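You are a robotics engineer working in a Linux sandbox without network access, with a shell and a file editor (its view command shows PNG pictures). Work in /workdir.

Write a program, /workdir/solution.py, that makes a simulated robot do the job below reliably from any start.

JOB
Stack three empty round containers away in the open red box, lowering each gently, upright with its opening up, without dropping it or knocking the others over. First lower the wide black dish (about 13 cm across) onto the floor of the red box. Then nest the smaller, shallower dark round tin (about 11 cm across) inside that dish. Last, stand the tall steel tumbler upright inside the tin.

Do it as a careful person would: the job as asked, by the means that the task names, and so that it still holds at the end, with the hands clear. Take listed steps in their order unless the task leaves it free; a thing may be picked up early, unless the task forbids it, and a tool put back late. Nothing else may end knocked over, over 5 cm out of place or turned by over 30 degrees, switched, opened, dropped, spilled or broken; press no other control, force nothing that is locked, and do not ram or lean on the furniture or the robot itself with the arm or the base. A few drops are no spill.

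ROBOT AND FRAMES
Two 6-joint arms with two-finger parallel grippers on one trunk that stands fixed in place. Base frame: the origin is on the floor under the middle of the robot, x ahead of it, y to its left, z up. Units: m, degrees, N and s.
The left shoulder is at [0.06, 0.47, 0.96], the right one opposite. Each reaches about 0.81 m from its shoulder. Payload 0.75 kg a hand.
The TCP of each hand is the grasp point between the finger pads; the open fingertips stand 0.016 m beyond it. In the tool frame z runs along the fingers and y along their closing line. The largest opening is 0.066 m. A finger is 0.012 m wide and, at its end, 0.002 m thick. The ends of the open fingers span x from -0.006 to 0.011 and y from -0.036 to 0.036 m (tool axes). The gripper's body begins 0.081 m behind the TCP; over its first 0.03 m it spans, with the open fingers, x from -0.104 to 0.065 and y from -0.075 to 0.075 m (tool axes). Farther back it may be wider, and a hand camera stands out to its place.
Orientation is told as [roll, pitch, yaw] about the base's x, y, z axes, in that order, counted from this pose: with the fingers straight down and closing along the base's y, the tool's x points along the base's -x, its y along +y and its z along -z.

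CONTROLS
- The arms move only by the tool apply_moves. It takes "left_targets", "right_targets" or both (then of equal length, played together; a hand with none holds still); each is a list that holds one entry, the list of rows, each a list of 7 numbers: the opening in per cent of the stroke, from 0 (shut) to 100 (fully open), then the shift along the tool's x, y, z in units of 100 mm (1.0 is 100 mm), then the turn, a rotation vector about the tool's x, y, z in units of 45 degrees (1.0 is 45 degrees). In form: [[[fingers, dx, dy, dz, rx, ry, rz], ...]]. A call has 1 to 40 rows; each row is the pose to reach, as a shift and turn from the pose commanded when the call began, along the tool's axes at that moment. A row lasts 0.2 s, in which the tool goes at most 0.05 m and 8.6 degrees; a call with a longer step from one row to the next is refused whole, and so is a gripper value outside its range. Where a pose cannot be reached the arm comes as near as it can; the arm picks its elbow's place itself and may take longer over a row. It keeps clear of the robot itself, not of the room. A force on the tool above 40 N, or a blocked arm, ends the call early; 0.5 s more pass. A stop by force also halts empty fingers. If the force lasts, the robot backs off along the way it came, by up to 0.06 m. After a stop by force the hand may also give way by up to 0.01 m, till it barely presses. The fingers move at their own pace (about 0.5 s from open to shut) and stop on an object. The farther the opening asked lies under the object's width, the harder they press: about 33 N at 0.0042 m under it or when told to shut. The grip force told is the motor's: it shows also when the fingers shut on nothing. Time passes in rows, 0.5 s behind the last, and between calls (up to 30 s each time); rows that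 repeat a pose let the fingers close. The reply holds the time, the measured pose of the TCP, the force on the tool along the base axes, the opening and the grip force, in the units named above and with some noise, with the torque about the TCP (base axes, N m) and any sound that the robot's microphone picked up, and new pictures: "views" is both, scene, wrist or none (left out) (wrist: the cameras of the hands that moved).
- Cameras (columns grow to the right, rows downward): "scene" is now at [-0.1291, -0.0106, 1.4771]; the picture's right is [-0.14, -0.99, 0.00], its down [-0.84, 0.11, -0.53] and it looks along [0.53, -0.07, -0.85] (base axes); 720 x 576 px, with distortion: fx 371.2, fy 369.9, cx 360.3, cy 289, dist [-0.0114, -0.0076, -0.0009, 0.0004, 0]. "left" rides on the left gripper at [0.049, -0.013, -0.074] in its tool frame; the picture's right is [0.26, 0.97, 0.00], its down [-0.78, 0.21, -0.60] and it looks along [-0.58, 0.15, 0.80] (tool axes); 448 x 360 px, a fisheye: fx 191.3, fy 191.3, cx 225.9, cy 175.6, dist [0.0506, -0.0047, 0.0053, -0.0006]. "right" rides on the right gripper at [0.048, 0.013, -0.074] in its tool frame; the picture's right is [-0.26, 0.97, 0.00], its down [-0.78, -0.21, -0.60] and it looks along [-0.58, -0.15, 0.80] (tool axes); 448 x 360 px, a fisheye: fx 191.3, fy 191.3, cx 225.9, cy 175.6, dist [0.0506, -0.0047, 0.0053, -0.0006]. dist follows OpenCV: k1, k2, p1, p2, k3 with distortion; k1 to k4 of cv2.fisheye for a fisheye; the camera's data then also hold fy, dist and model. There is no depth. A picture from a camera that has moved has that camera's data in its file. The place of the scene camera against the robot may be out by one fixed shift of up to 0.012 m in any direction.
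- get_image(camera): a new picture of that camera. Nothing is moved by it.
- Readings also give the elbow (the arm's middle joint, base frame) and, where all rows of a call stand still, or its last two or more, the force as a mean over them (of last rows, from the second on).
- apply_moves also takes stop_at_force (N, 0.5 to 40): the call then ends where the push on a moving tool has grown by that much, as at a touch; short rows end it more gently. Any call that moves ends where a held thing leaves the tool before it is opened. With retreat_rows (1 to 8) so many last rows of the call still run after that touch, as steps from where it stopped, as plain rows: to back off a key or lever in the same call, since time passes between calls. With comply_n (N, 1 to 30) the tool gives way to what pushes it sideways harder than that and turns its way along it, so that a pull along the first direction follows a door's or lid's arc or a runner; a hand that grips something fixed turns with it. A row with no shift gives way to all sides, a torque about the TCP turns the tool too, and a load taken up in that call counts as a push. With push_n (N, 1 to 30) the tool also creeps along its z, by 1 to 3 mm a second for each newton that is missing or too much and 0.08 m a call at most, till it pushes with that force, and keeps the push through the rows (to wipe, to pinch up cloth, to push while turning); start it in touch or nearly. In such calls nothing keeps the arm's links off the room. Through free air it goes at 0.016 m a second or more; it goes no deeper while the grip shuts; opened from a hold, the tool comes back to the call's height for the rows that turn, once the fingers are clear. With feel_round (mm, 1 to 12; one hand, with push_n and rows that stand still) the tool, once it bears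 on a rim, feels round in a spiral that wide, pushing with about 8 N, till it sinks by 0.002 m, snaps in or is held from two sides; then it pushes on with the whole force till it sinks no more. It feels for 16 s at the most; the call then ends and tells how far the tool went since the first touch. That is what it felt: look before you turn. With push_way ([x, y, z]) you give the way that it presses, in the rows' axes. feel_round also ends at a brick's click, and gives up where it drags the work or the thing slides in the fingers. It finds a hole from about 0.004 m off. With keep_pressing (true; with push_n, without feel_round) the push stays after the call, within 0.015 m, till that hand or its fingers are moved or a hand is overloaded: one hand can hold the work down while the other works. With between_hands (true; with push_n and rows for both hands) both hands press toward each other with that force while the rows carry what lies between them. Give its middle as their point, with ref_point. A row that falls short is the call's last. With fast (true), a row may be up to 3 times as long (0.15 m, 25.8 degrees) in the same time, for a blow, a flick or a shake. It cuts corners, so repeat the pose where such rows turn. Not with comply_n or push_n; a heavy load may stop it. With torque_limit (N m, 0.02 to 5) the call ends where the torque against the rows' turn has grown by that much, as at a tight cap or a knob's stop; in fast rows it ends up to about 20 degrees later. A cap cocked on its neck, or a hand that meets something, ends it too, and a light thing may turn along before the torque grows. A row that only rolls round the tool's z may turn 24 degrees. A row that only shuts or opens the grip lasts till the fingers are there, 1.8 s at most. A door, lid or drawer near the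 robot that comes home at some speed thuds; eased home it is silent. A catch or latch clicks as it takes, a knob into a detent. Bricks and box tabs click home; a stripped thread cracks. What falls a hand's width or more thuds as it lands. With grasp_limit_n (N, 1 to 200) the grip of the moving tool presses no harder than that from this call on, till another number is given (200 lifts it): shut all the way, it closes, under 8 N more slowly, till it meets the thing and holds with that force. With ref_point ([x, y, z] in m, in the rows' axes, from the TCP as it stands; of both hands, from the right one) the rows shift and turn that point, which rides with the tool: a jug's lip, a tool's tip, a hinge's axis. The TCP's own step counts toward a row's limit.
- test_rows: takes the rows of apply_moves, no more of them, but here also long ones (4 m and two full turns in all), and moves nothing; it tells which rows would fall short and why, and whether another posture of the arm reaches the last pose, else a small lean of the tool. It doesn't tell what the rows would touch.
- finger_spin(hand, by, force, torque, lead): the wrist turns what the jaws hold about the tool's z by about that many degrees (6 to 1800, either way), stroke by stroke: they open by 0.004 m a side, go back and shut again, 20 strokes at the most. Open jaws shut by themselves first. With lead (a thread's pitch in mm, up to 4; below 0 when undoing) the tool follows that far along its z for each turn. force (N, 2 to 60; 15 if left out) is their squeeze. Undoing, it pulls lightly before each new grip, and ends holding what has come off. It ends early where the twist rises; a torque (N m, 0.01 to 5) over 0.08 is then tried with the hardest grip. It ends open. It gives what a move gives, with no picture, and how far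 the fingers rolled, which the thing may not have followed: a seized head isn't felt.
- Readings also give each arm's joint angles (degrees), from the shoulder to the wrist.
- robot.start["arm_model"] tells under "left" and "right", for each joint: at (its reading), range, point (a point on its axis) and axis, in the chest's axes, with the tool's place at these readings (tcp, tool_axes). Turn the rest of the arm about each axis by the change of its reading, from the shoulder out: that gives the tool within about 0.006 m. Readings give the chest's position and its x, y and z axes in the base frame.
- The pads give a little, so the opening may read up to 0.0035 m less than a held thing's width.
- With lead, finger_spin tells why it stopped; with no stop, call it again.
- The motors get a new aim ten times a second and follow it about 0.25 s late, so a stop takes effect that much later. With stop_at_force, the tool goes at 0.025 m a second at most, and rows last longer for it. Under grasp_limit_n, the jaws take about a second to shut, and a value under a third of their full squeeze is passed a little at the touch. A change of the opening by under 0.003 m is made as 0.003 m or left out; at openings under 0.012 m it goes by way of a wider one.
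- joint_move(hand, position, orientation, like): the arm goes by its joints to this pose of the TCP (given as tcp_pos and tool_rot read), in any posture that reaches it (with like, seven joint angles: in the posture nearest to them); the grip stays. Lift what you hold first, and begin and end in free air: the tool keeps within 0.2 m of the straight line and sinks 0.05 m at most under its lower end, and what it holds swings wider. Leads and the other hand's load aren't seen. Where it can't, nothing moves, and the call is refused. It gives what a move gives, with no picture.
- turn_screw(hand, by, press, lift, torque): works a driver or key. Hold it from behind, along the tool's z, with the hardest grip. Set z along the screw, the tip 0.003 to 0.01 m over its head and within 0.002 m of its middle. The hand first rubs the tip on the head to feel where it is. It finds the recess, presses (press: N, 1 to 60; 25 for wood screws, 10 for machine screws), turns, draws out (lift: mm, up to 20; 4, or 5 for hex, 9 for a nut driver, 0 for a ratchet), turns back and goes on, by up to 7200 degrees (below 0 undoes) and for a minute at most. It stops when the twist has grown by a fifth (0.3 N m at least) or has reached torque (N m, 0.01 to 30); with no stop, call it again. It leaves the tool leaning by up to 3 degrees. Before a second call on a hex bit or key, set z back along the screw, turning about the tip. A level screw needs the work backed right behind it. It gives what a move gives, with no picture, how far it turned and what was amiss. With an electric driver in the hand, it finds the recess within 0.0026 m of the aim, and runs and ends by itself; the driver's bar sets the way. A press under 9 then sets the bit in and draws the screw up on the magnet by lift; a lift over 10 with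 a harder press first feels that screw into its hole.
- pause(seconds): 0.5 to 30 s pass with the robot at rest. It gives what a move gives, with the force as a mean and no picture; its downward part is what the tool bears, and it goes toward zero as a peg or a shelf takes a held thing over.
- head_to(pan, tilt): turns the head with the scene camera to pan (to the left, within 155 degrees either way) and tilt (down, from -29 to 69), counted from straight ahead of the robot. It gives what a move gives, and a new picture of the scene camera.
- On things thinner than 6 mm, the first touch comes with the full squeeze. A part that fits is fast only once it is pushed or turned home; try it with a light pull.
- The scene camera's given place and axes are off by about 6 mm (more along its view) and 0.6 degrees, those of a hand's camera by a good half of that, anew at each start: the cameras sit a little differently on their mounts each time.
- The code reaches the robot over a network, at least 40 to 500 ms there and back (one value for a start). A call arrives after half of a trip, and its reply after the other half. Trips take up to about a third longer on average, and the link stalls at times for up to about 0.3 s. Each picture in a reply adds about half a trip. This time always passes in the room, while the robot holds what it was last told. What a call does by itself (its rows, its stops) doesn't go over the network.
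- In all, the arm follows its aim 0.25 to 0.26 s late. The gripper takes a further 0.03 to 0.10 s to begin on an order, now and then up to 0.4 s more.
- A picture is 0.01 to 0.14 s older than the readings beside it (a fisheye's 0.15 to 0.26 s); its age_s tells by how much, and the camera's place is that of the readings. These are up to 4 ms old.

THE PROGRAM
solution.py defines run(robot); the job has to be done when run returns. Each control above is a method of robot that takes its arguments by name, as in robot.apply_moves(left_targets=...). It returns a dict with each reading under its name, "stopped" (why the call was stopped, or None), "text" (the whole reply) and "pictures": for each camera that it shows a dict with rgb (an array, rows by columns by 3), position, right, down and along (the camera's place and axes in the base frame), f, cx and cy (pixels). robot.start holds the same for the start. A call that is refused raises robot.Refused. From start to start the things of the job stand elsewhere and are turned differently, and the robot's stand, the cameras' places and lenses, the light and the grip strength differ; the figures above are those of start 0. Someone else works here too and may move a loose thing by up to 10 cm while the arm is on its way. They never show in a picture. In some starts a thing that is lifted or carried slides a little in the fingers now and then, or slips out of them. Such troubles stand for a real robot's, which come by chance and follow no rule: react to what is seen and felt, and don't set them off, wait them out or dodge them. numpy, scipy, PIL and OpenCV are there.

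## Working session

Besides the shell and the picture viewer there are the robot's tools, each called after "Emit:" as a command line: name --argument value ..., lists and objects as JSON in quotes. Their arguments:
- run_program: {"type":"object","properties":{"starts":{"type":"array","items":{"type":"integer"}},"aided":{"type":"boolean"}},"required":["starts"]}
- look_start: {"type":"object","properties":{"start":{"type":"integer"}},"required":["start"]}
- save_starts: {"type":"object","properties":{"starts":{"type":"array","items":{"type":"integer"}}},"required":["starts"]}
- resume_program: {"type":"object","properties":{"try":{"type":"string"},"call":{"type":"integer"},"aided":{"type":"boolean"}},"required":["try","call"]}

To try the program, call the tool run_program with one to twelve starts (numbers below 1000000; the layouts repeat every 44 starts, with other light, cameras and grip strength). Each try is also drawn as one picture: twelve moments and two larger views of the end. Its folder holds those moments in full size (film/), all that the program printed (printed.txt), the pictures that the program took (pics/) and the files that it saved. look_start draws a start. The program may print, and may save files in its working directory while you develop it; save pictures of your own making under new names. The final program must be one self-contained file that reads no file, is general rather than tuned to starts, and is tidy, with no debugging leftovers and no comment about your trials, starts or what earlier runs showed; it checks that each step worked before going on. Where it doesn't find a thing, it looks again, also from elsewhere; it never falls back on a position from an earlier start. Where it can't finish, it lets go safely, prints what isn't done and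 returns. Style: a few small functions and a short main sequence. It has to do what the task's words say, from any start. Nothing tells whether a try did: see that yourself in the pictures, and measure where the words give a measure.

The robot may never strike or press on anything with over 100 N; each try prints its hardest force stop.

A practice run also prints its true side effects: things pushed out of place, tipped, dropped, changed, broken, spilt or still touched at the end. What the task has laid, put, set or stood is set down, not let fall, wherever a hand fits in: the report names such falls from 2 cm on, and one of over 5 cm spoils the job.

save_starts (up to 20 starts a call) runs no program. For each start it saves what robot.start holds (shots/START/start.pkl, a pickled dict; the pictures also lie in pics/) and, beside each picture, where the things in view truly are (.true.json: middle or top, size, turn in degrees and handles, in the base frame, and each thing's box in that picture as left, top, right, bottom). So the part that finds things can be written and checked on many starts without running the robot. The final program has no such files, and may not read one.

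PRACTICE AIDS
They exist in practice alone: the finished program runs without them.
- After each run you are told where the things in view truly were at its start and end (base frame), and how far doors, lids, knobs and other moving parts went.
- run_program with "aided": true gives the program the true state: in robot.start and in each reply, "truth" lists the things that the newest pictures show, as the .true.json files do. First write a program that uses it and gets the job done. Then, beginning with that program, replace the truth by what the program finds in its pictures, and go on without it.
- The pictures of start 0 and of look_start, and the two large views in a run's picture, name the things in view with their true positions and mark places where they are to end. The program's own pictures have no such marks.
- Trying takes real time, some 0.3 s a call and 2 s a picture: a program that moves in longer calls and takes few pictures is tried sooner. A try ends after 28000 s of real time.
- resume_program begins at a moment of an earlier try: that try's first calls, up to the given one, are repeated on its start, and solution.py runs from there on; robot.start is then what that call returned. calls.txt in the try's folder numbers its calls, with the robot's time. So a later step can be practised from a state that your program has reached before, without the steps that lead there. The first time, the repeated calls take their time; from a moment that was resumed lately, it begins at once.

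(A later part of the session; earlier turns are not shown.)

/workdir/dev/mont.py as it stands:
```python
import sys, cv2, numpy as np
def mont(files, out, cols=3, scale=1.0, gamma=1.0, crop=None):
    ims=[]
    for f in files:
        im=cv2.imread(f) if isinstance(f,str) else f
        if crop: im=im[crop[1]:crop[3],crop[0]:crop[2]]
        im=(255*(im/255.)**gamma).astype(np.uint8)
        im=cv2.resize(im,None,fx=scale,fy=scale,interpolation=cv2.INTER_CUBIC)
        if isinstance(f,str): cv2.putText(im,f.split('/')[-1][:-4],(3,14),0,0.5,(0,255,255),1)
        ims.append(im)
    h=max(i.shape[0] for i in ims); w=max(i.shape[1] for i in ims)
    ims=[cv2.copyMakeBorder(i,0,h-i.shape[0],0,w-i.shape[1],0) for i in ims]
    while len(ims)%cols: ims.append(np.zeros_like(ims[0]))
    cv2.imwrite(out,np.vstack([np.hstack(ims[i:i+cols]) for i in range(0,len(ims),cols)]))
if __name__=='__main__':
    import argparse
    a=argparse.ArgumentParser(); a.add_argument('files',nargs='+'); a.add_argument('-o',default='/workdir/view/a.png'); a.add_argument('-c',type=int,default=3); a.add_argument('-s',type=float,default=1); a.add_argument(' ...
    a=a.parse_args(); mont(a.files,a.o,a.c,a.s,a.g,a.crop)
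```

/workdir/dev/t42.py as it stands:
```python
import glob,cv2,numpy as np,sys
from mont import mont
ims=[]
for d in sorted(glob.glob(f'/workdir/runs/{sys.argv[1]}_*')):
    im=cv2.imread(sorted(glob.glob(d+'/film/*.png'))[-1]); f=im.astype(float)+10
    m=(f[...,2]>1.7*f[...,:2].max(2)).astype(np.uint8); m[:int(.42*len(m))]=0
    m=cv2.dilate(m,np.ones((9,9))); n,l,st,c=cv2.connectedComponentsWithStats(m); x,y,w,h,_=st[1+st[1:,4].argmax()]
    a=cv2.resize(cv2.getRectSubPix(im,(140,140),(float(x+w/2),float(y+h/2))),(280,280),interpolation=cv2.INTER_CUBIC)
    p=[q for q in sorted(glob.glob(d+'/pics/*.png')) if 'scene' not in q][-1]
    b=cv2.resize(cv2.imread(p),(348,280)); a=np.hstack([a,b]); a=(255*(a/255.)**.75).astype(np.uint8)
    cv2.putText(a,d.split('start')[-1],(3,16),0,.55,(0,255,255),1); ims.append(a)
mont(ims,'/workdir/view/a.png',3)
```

View /workdir/view/a.png

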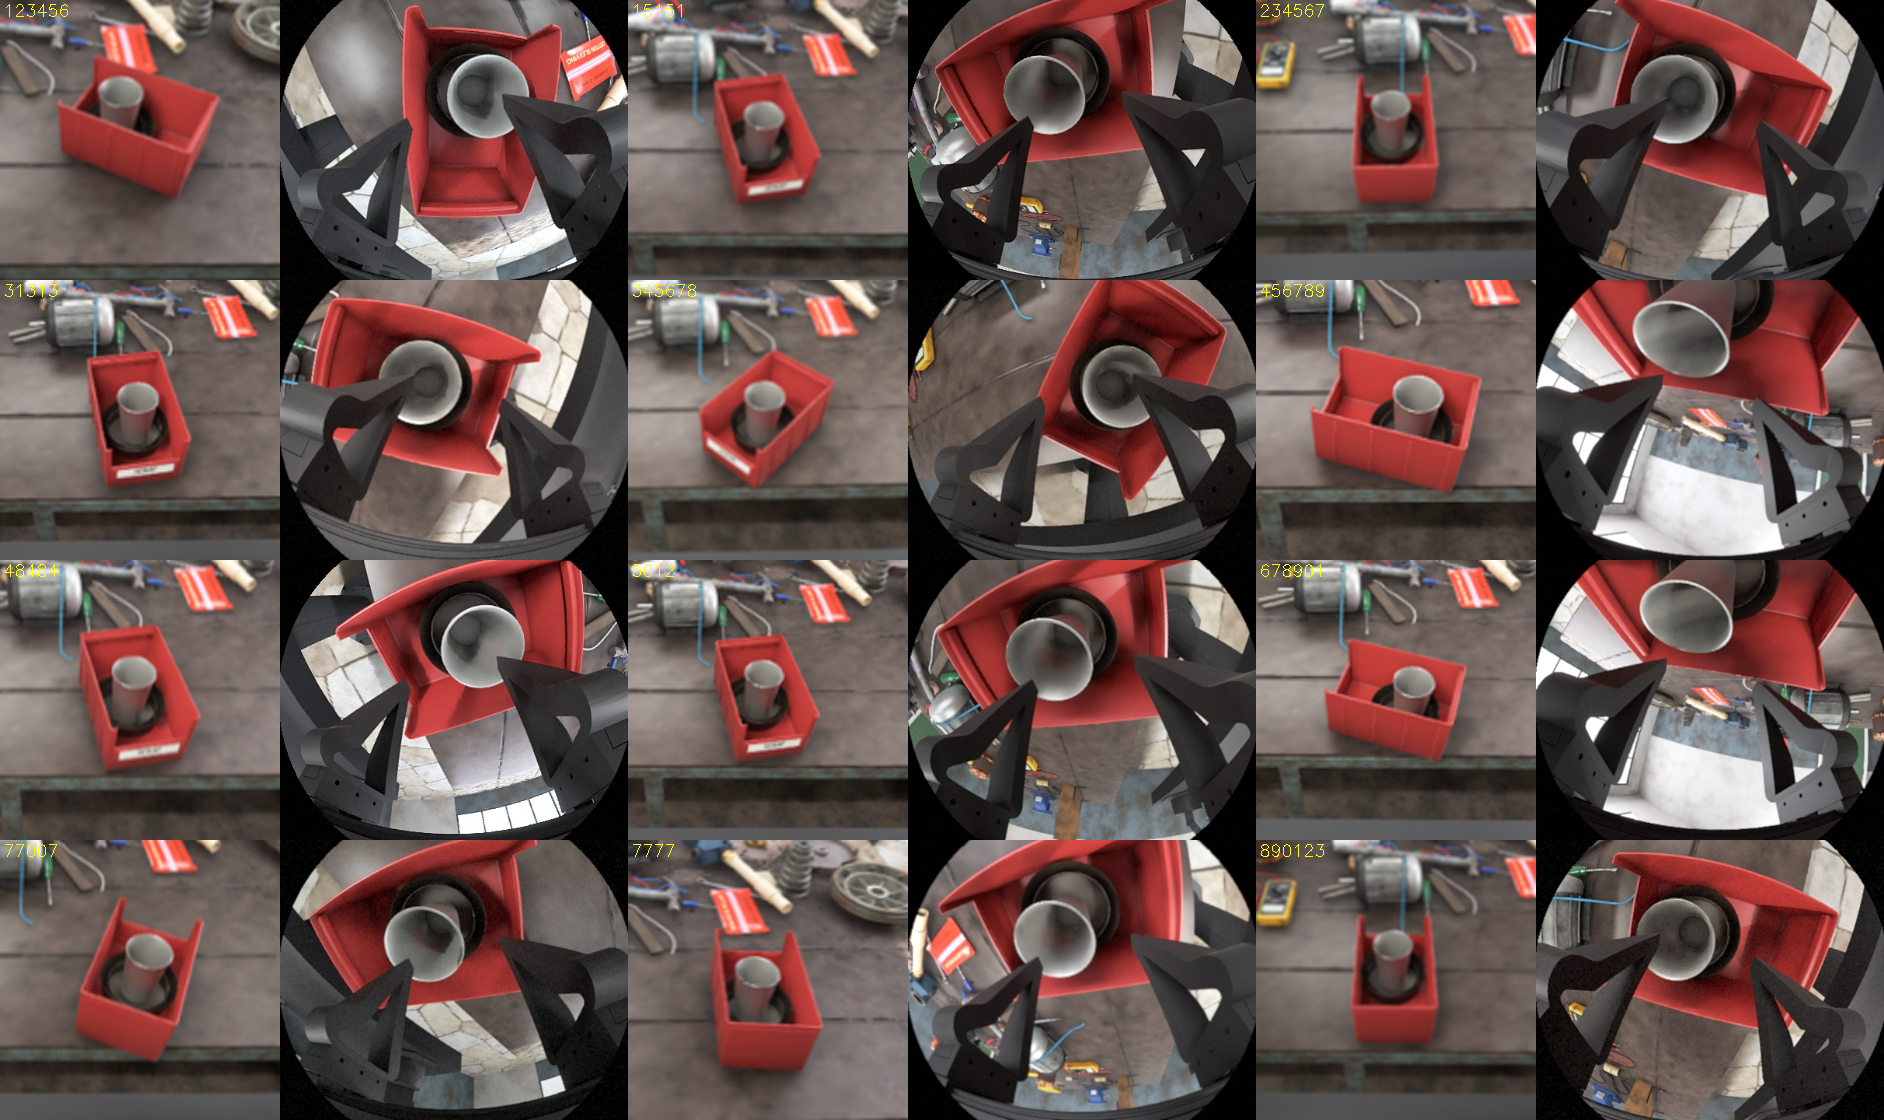

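View /workdir/runs/031_start7777/film.png

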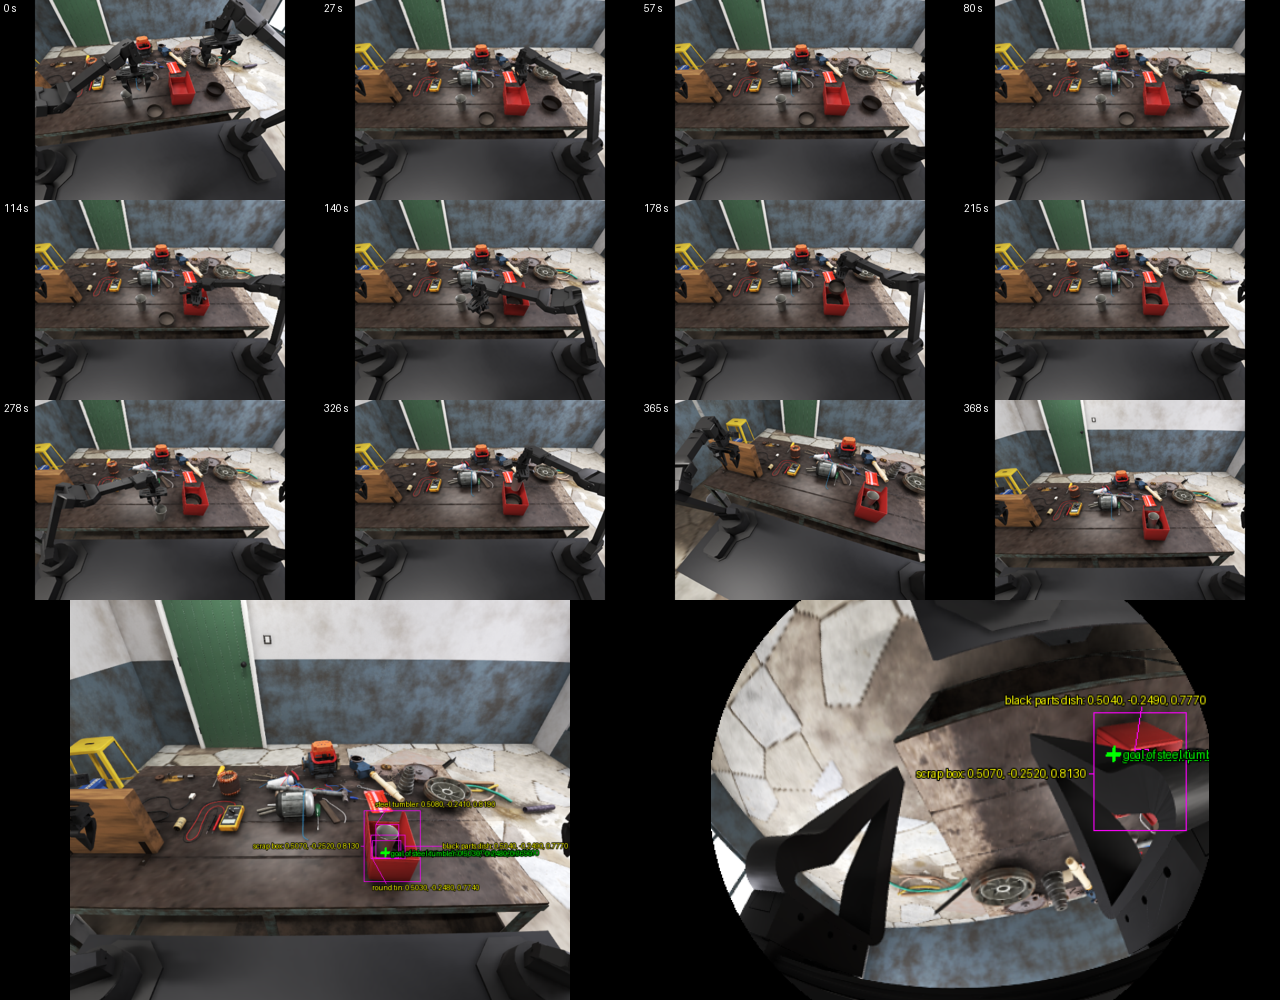

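Emit:
run_program --starts '[132044,66046,34191,190129,396050,5421,488896,97781,572016,660020,748032,924037]'

```text
start 132044: the program ran to its end; ended at 407 s after 216 calls; force stops 0; side effects: none; picture: runs/032_start132044/film.png
truly, at the start (base frame, m): black parts dish middle [0.447, -0.464, 0.773], turned 55.0 degrees; scrap box middle [0.46, -0.154, 0.812], turned 93.0 degrees; round tin middle [0.423, 0.045, 0.766], turned 24.0 degrees; steel tumbler middle [0.49, 0.258, 0.807], turned -177.0 degrees
truly, at the end (base frame, m): black parts dish middle [0.442, -0.157, 0.777], turned -31.0 degrees; scrap box middle [0.46, -0.155, 0.813], turned 93.0 degrees; round tin middle [0.441, -0.156, 0.774], turned 151.0 degrees; steel tumbler middle [0.439, -0.157, 0.819], turned 108.0 degrees
truly, parts that move: tester dial turns from 0 (shut) to 110 (open) degrees: 0 at the start, 0 to 0 on the way, 0 at the end; cooler motor shaft turns from 0 (shut) to 360 (open) degrees: -0 at the start, -0 to -0 on the way, -0 at the end
The dish, the tin and the tumbler are stacked in the box.

start 66046: the program ran to its end; ended at 421 s after 220 calls; force stops 0; side effects: none; picture: runs/032_start66046/film.png
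truly, at the start (base frame, m): black parts dish middle [0.571, -0.357, 0.773], turned -123.0 degrees; scrap box middle [0.471, -0.097, 0.812], turned -81.0 degrees; round tin middle [0.423, 0.153, 0.766], turned 161.0 degrees; steel tumbler middle [0.55, 0.314, 0.807], turned -134.0 degrees
truly, at the end (base frame, m): black parts dish middle [0.475, -0.091, 0.777], turned -163.0 degrees; scrap box middle [0.472, -0.093, 0.813], turned -81.0 degrees; round tin middle [0.477, -0.092, 0.774], turned 148.0 degrees; steel tumbler middle [0.475, -0.099, 0.819], turned -154.0 degrees
truly, parts that move: tester dial turns from 0 (shut) to 110 (open) degrees: 0 at the start, 0 to 0 on the way, 0 at the end; cooler motor shaft turns from 0 (shut) to 360 (open) degrees: -0 at the start, -0 to -0 on the way, -0 at the end
Starting afresh: the fingers met something over the dish.
The dish, the tin and the tumbler are stacked in the box.

start 34191: the program ran to its end; ended at 307 s after 154 calls; force stops 0; side effects: none; picture: runs/032_start34191/film.png
truly, at the start (base frame, m): black parts dish middle [0.46, -0.235, 0.773], turned 81.0 degrees; scrap box middle [0.43, -0.01, 0.812], turned 90.0 degrees; round tin middle [0.431, 0.148, 0.766], turned 179.0 degrees; steel tumbler middle [0.419, 0.35, 0.807], turned 146.0 degrees
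truly, at the end (base frame, m): black parts dish middle [0.458, -0.006, 0.777], turned 104.0 degrees; scrap box middle [0.43, -0.01, 0.813], turned 90.0 degrees; round tin middle [0.459, -0.006, 0.774], turned -117.0 degrees; steel tumbler middle [0.459, -0.002, 0.819], turned -170.0 degrees
truly, parts that move: cooler motor shaft turns from 0 (shut) to 360 (open) degrees: -0 at the start, -0 to -0 on the way, -0 at the end; tester dial turns from 0 (shut) to 110 (open) degrees: 0 at the start, 0 to 0 on the way, 0 at the end
The dish, the tin and the tumbler are stacked in the box.

start 190129: the program ran to its end; ended at 394 s after 199 calls; force stops 0; side effects: none; picture: runs/032_start190129/film.png
truly, at the start (base frame, m): black parts dish middle [0.443, -0.304, 0.773], turned -79.0 degrees; scrap box middle [0.422, -0.122, 0.812], turned 88.0 degrees; round tin middle [0.519, 0.046, 0.766], turned 8.0 degrees; steel tumbler middle [0.383, 0.183, 0.807], turned 91.0 degrees
truly, at the end (base frame, m): black parts dish middle [0.401, -0.125, 0.777], turned 117.0 degrees; scrap box middle [0.422, -0.125, 0.813], turned 88.0 degrees; round tin middle [0.399, -0.126, 0.774], turned -168.0 degrees; steel tumbler middle [0.394, -0.132, 0.819], turned 23.0 degrees
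truly, parts that move: cooler motor shaft turns from 0 (shut) to 360 (open) degrees: -0 at the start, -0 to -0 on the way, -0 at the end; tester dial turns from 0 (shut) to 110 (open) degrees: 0 at the start, 0 to 0 on the way, 0 at the end
The dish, the tin and the tumbler are stacked in the box.

start 396050: the program ran to its end; ended at 464 s after 203 calls; force stops 0; side effects: none; picture: runs/032_start396050/film.png
truly, at the start (base frame, m): black parts dish middle [0.514, -0.373, 0.773], turned -123.0 degrees; scrap box middle [0.479, -0.107, 0.812], turned 86.0 degrees; round tin middle [0.367, 0.086, 0.766], turned -7.0 degrees; steel tumbler middle [0.365, 0.228, 0.807], turned -152.0 degrees
truly, at the end (base frame, m): black parts dish middle [0.452, -0.103, 0.777], turned 136.0 degrees; scrap box middle [0.479, -0.107, 0.813], turned 86.0 degrees; round tin middle [0.451, -0.103, 0.774], turned 122.0 degrees; steel tumbler middle [0.459, -0.107, 0.819], turned 166.0 degrees
truly, parts that move: cooler motor shaft turns from 0 (shut) to 360 (open) degrees: -0 at the start, -0 to -0 on the way, -0 at the end; tester dial turns from 0 (shut) to 110 (open) degrees: 0 at the start, 0 to 0 on the way, 0 at the end
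The dish, the tin and the tumbler are stacked in the box.

start 5421: the program ran to its end; ended at 297 s after 157 calls; force stops 0; side effects: none; picture: runs/032_start5421/film.png
truly, at the start (base frame, m): black parts dish middle [0.427, -0.336, 0.773], turned -120.0 degrees; scrap box middle [0.445, -0.096, 0.812], turned -16.0 degrees; round tin middle [0.365, 0.128, 0.766], turned 11.0 degrees; steel tumbler middle [0.441, 0.38, 0.807], turned 4.0 degrees
truly, at the end (base frame, m): black parts dish middle [0.447, -0.103, 0.777], turned -17.0 degrees; scrap box middle [0.447, -0.096, 0.813], turned -15.0 degrees; round tin middle [0.449, -0.103, 0.774], turned 33.0 degrees; steel tumbler middle [0.45, -0.105, 0.819], turned -65.0 degrees
truly, parts that move: cooler motor shaft turns from 0 (shut) to 360 (open) degrees: -0 at the start, -0 to -0 on the way, -0 at the end; tester dial turns from 0 (shut) to 110 (open) degrees: 0 at the start, 0 to 0 on the way, 0 at the end
The dish, the tin and the tumbler are stacked in the box.

start 488896: the program ran to its end; ended at 320 s after 160 calls; force stops 0; side effects: none; picture: runs/032_start488896/film.png
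truly, at the start (base frame, m): black parts dish middle [0.439, -0.184, 0.773], turned 122.0 degrees; scrap box middle [0.47, 0.064, 0.812], turned 132.0 degrees; round tin middle [0.416, 0.297, 0.766], turned -180.0 degrees; steel tumbler middle [0.569, 0.334, 0.807], turned 31.0 degrees
truly, at the end (base frame, m): black parts dish middle [0.497, 0.087, 0.777], turned 109.0 degrees; scrap box middle [0.469, 0.067, 0.813], turned 130.0 degrees; round tin middle [0.498, 0.087, 0.774], turned -157.0 degrees; steel tumbler middle [0.495, 0.084, 0.819], turned 95.0 degrees
truly, parts that move: cooler motor shaft turns from 0 (shut) to 360 (open) degrees: -0 at the start, -0 to -0 on the way, -0 at the end; tester dial turns from 0 (shut) to 110 (open) degrees: 0 at the start, 0 to 0 on the way, 0 at the end
The dish, the tin and the tumbler are stacked in the box.

start 97781: the program ran to its end; ended at 362 s after 171 calls; force stops 0; side effects: none; picture: runs/032_start97781/film.png
truly, at the start (base frame, m): black parts dish middle [0.415, -0.231, 0.773], turned -134.0 degrees; scrap box middle [0.397, 0.003, 0.812], turned 82.0 degrees; round tin middle [0.362, 0.225, 0.766], turned 114.0 degrees; steel tumbler middle [0.55, 0.248, 0.807], turned -52.0 degrees
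truly, at the end (base frame, m): black parts dish middle [0.375, 0.001, 0.777], turned 44.0 degrees; scrap box middle [0.397, 0.002, 0.813], turned 82.0 degrees; round tin middle [0.374, 0.0, 0.774], turned -18.0 degrees; steel tumbler middle [0.372, -0.002, 0.819], turned -36.0 degrees
truly, parts that move: cooler motor shaft turns from 0 (shut) to 360 (open) degrees: -0 at the start, -0 to -0 on the way, -0 at the end; tester dial turns from 0 (shut) to 110 (open) degrees: 0 at the start, 0 to 0 on the way, 0 at the end
Starting afresh: the red box seems to have moved.
The dish, the tin and the tumbler are stacked in the box.

start 572016: the program ran to its end; ended at 444 s after 251 calls; force stops 0; side effects: none; picture: runs/032_start572016/film.png
truly, at the start (base frame, m): black parts dish middle [0.447, -0.386, 0.773], turned -1.0 degrees; scrap box middle [0.506, -0.17, 0.812], turned 0.0 degrees; round tin middle [0.493, 0.152, 0.766], turned 0.0 degrees; steel tumbler middle [0.484, 0.28, 0.807], turned -120.0 degrees
truly, at the end (base frame, m): black parts dish middle [0.509, -0.166, 0.777], turned 111.0 degrees; scrap box middle [0.506, -0.17, 0.813], turned 0.0 degrees; round tin middle [0.509, -0.164, 0.774], turned -23.0 degrees; steel tumbler middle [0.51, -0.163, 0.819], turned -142.0 degrees
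truly, parts that move: tester dial turns from 0 (shut) to 110 (open) degrees: 0 at the start, 0 to 0 on the way, 0 at the end; cooler motor shaft turns from 0 (shut) to 360 (open) degrees: -0 at the start, -0 to -0 on the way, -0 at the end
The dish, the tin and the tumbler are stacked in the box.

start 660020: the program ran to its end; ended at 336 s after 175 calls; force stops 0; side effects: none; picture: runs/032_start660020/film.png
truly, at the start (base frame, m): black parts dish middle [0.363, -0.247, 0.773], turned -94.0 degrees; scrap box middle [0.42, -0.001, 0.812], turned 119.0 degrees; round tin middle [0.421, 0.244, 0.766], turned -126.0 degrees; steel tumbler middle [0.479, 0.461, 0.807], turned 104.0 degrees
truly, at the end (base frame, m): black parts dish middle [0.454, 0.023, 0.777], turned -107.0 degrees; scrap box middle [0.419, 0.002, 0.813], turned 119.0 degrees; round tin middle [0.455, 0.023, 0.774], turned -101.0 degrees; steel tumbler middle [0.458, 0.022, 0.819], turned -42.0 degrees
truly, parts that move: cooler motor shaft turns from 0 (shut) to 360 (open) degrees: -0 at the start, -0 to -0 on the way, -0 at the end; tester dial turns from 0 (shut) to 110 (open) degrees: 0 at the start, 0 to 0 on the way, 0 at the end
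Starting afresh: the tumbler seems to have moved.
The dish, the tin and the tumbler are stacked in the box.

start 748032: the program ran to its end; ended at 378 s after 211 calls; force stops 0; side effects: none; picture: runs/032_start748032/film.png
truly, at the start (base frame, m): black parts dish middle [0.431, -0.46, 0.773], turned -72.0 degrees; scrap box middle [0.571, -0.276, 0.812], turned 89.0 degrees; round tin middle [0.523, -0.032, 0.766], turned -24.0 degrees; steel tumbler middle [0.528, 0.147, 0.807], turned -25.0 degrees
truly, at the end (base frame, m): black parts dish middle [0.55, -0.279, 0.777], turned 112.0 degrees; scrap box middle [0.57, -0.277, 0.813], turned 89.0 degrees; round tin middle [0.549, -0.279, 0.774], turned 119.0 degrees; steel tumbler middle [0.558, -0.281, 0.819], turned -60.0 degrees
truly, parts that move: cooler motor shaft turns from 0 (shut) to 360 (open) degrees: -0 at the start, -0 to -0 on the way, -0 at the end; tester dial turns from 0 (shut) to 110 (open) degrees: 0 at the start, 0 to 0 on the way, 0 at the end
The dish, the tin and the tumbler are stacked in the box.

start 924037: the program ran to its end; ended at 474 s after 218 calls; force stops 0; side effects: none; picture: runs/032_start924037/film.png
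truly, at the start (base frame, m): black parts dish middle [0.474, -0.235, 0.773], turned 130.0 degrees; scrap box middle [0.491, 0.062, 0.812], turned 96.0 degrees; round tin middle [0.521, 0.228, 0.766], turned 97.0 degrees; steel tumbler middle [0.503, 0.47, 0.807], turned 34.0 degrees
truly, at the end (base frame, m): black parts dish middle [0.524, 0.062, 0.777], turned -125.0 degrees; scrap box middle [0.492, 0.06, 0.813], turned 96.0 degrees; round tin middle [0.525, 0.061, 0.774], turned 156.0 degrees; steel tumbler middle [0.523, 0.054, 0.819], turned 58.0 degrees
truly, parts that move: cooler motor shaft turns from 0 (shut) to 360 (open) degrees: -0 at the start, -0 to -0 on the way, -0 at the end; tester dial turns from 0 (shut) to 110 (open) degrees: 0 at the start, 0 to 0 on the way, 0 at the end
The dish, the tin and the tumbler are stacked in the box.
```

```bash
cd /workdir/dev; python t42.py 032; md5sum ../solution.py ../runs/032_start66046/solution.py ../runs/031_start5012/solution.py; grep -c "Starting afresh" ../runs/03[12]_*/printed.txt | grep -v ":0" ; tail -12 ../solution.py
```

```text
c75070a9cee8e0714bc46cbb07a73520  ../solution.py
c75070a9cee8e0714bc46cbb07a73520  ../runs/032_start66046/solution.py
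c75070a9cee8e0714bc46cbb07a73520  ../runs/031_start5012/solution.py
../runs/031_start15151/printed.txt:1
../runs/031_start31313/printed.txt:1
../runs/031_start5012/printed.txt:1
../runs/031_start77007/printed.txt:1
../runs/031_start7777/printed.txt:1
../runs/031_start890123/printed.txt:1
../runs/032_start660020/printed.txt:1
../runs/032_start66046/printed.txt:1
../runs/032_start97781/printed.txt:1
    return False


def run(robot):
    bench, arms = Bench(robot), [Arm(robot, side) for side in SHOULDERS]
    if persist(take_bearings, bench, arms):
        for cup in STACK:
            if not persist(bring, bench, arms, cup):
                break
    persist(free_hands, bench, arms)
    missing = [cup.name for cup in STACK if cup not in bench.stacked]
    print('Not stacked: ' + ', '.join(missing) + '.' if missing else 'The dish, the tin and the tumbler are stacked in the box.')
```

View /workdir/view/a.png

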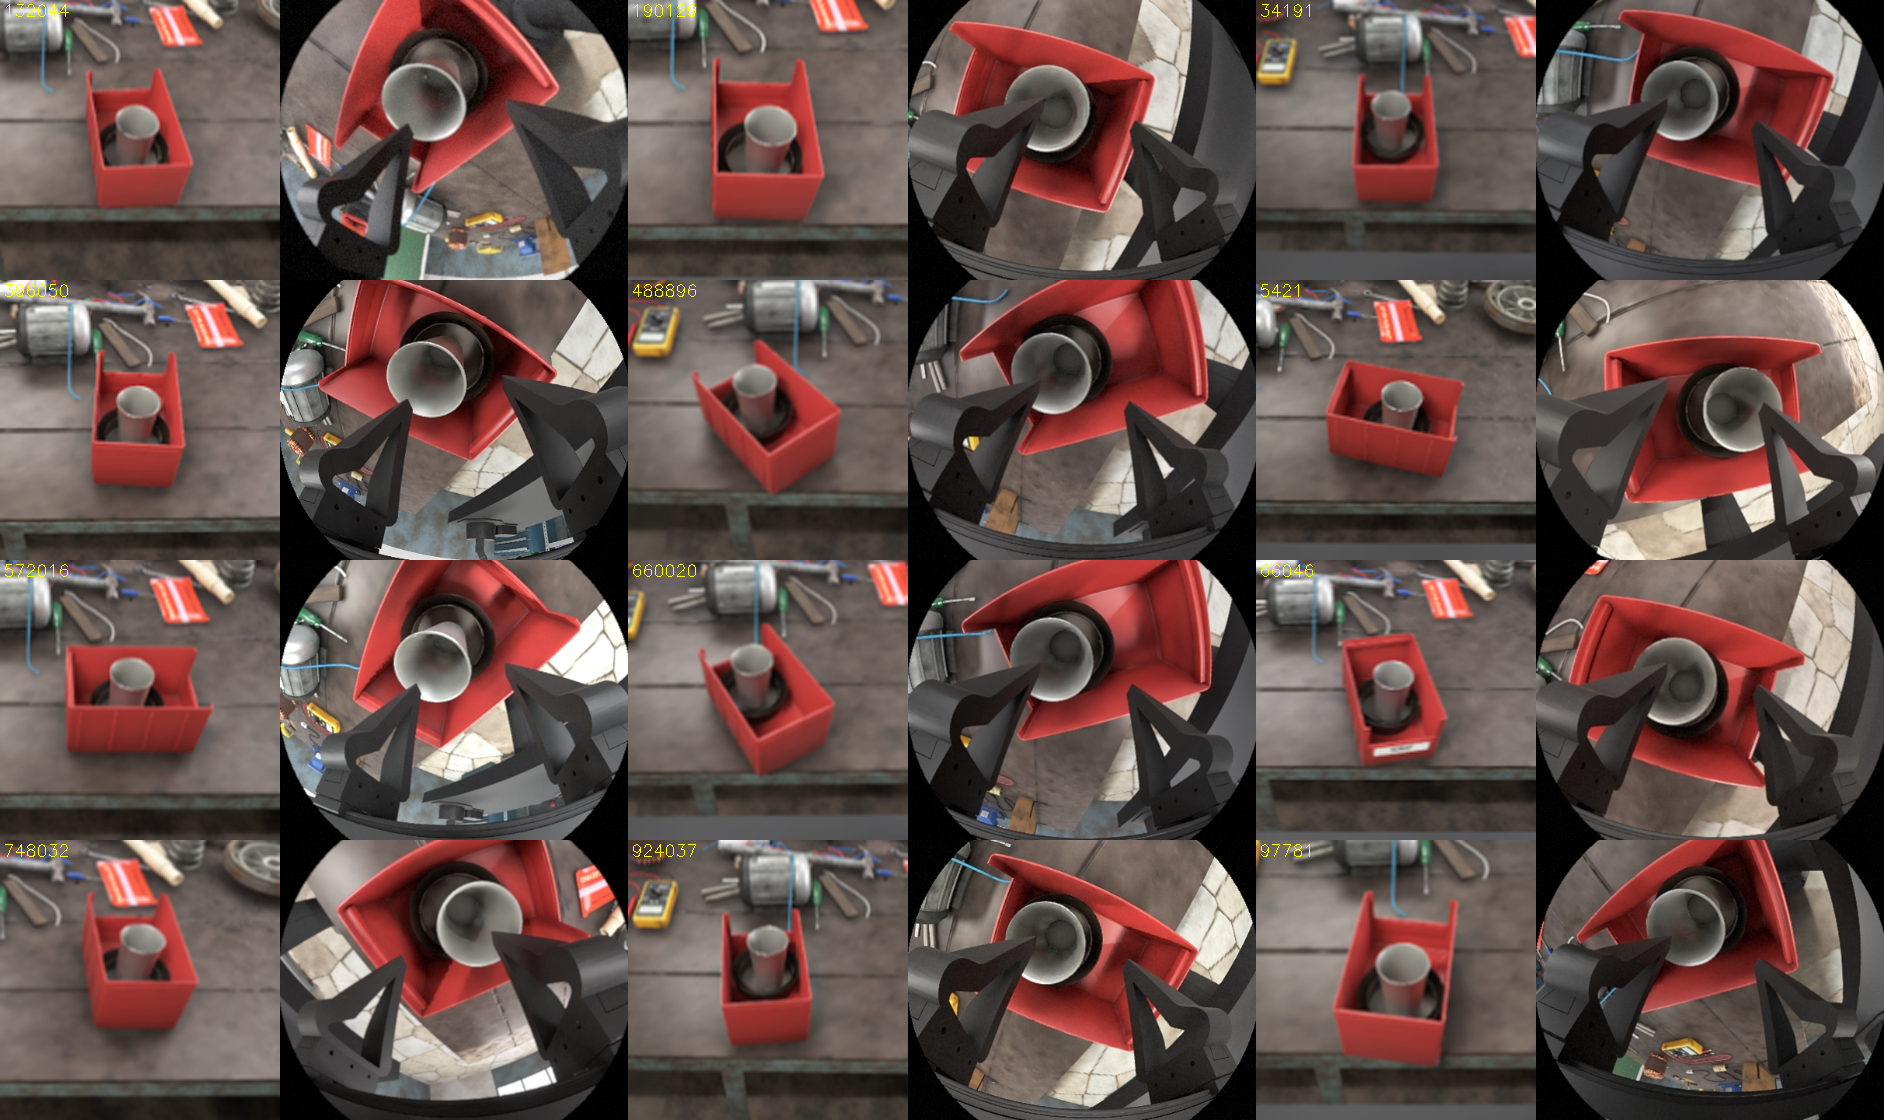

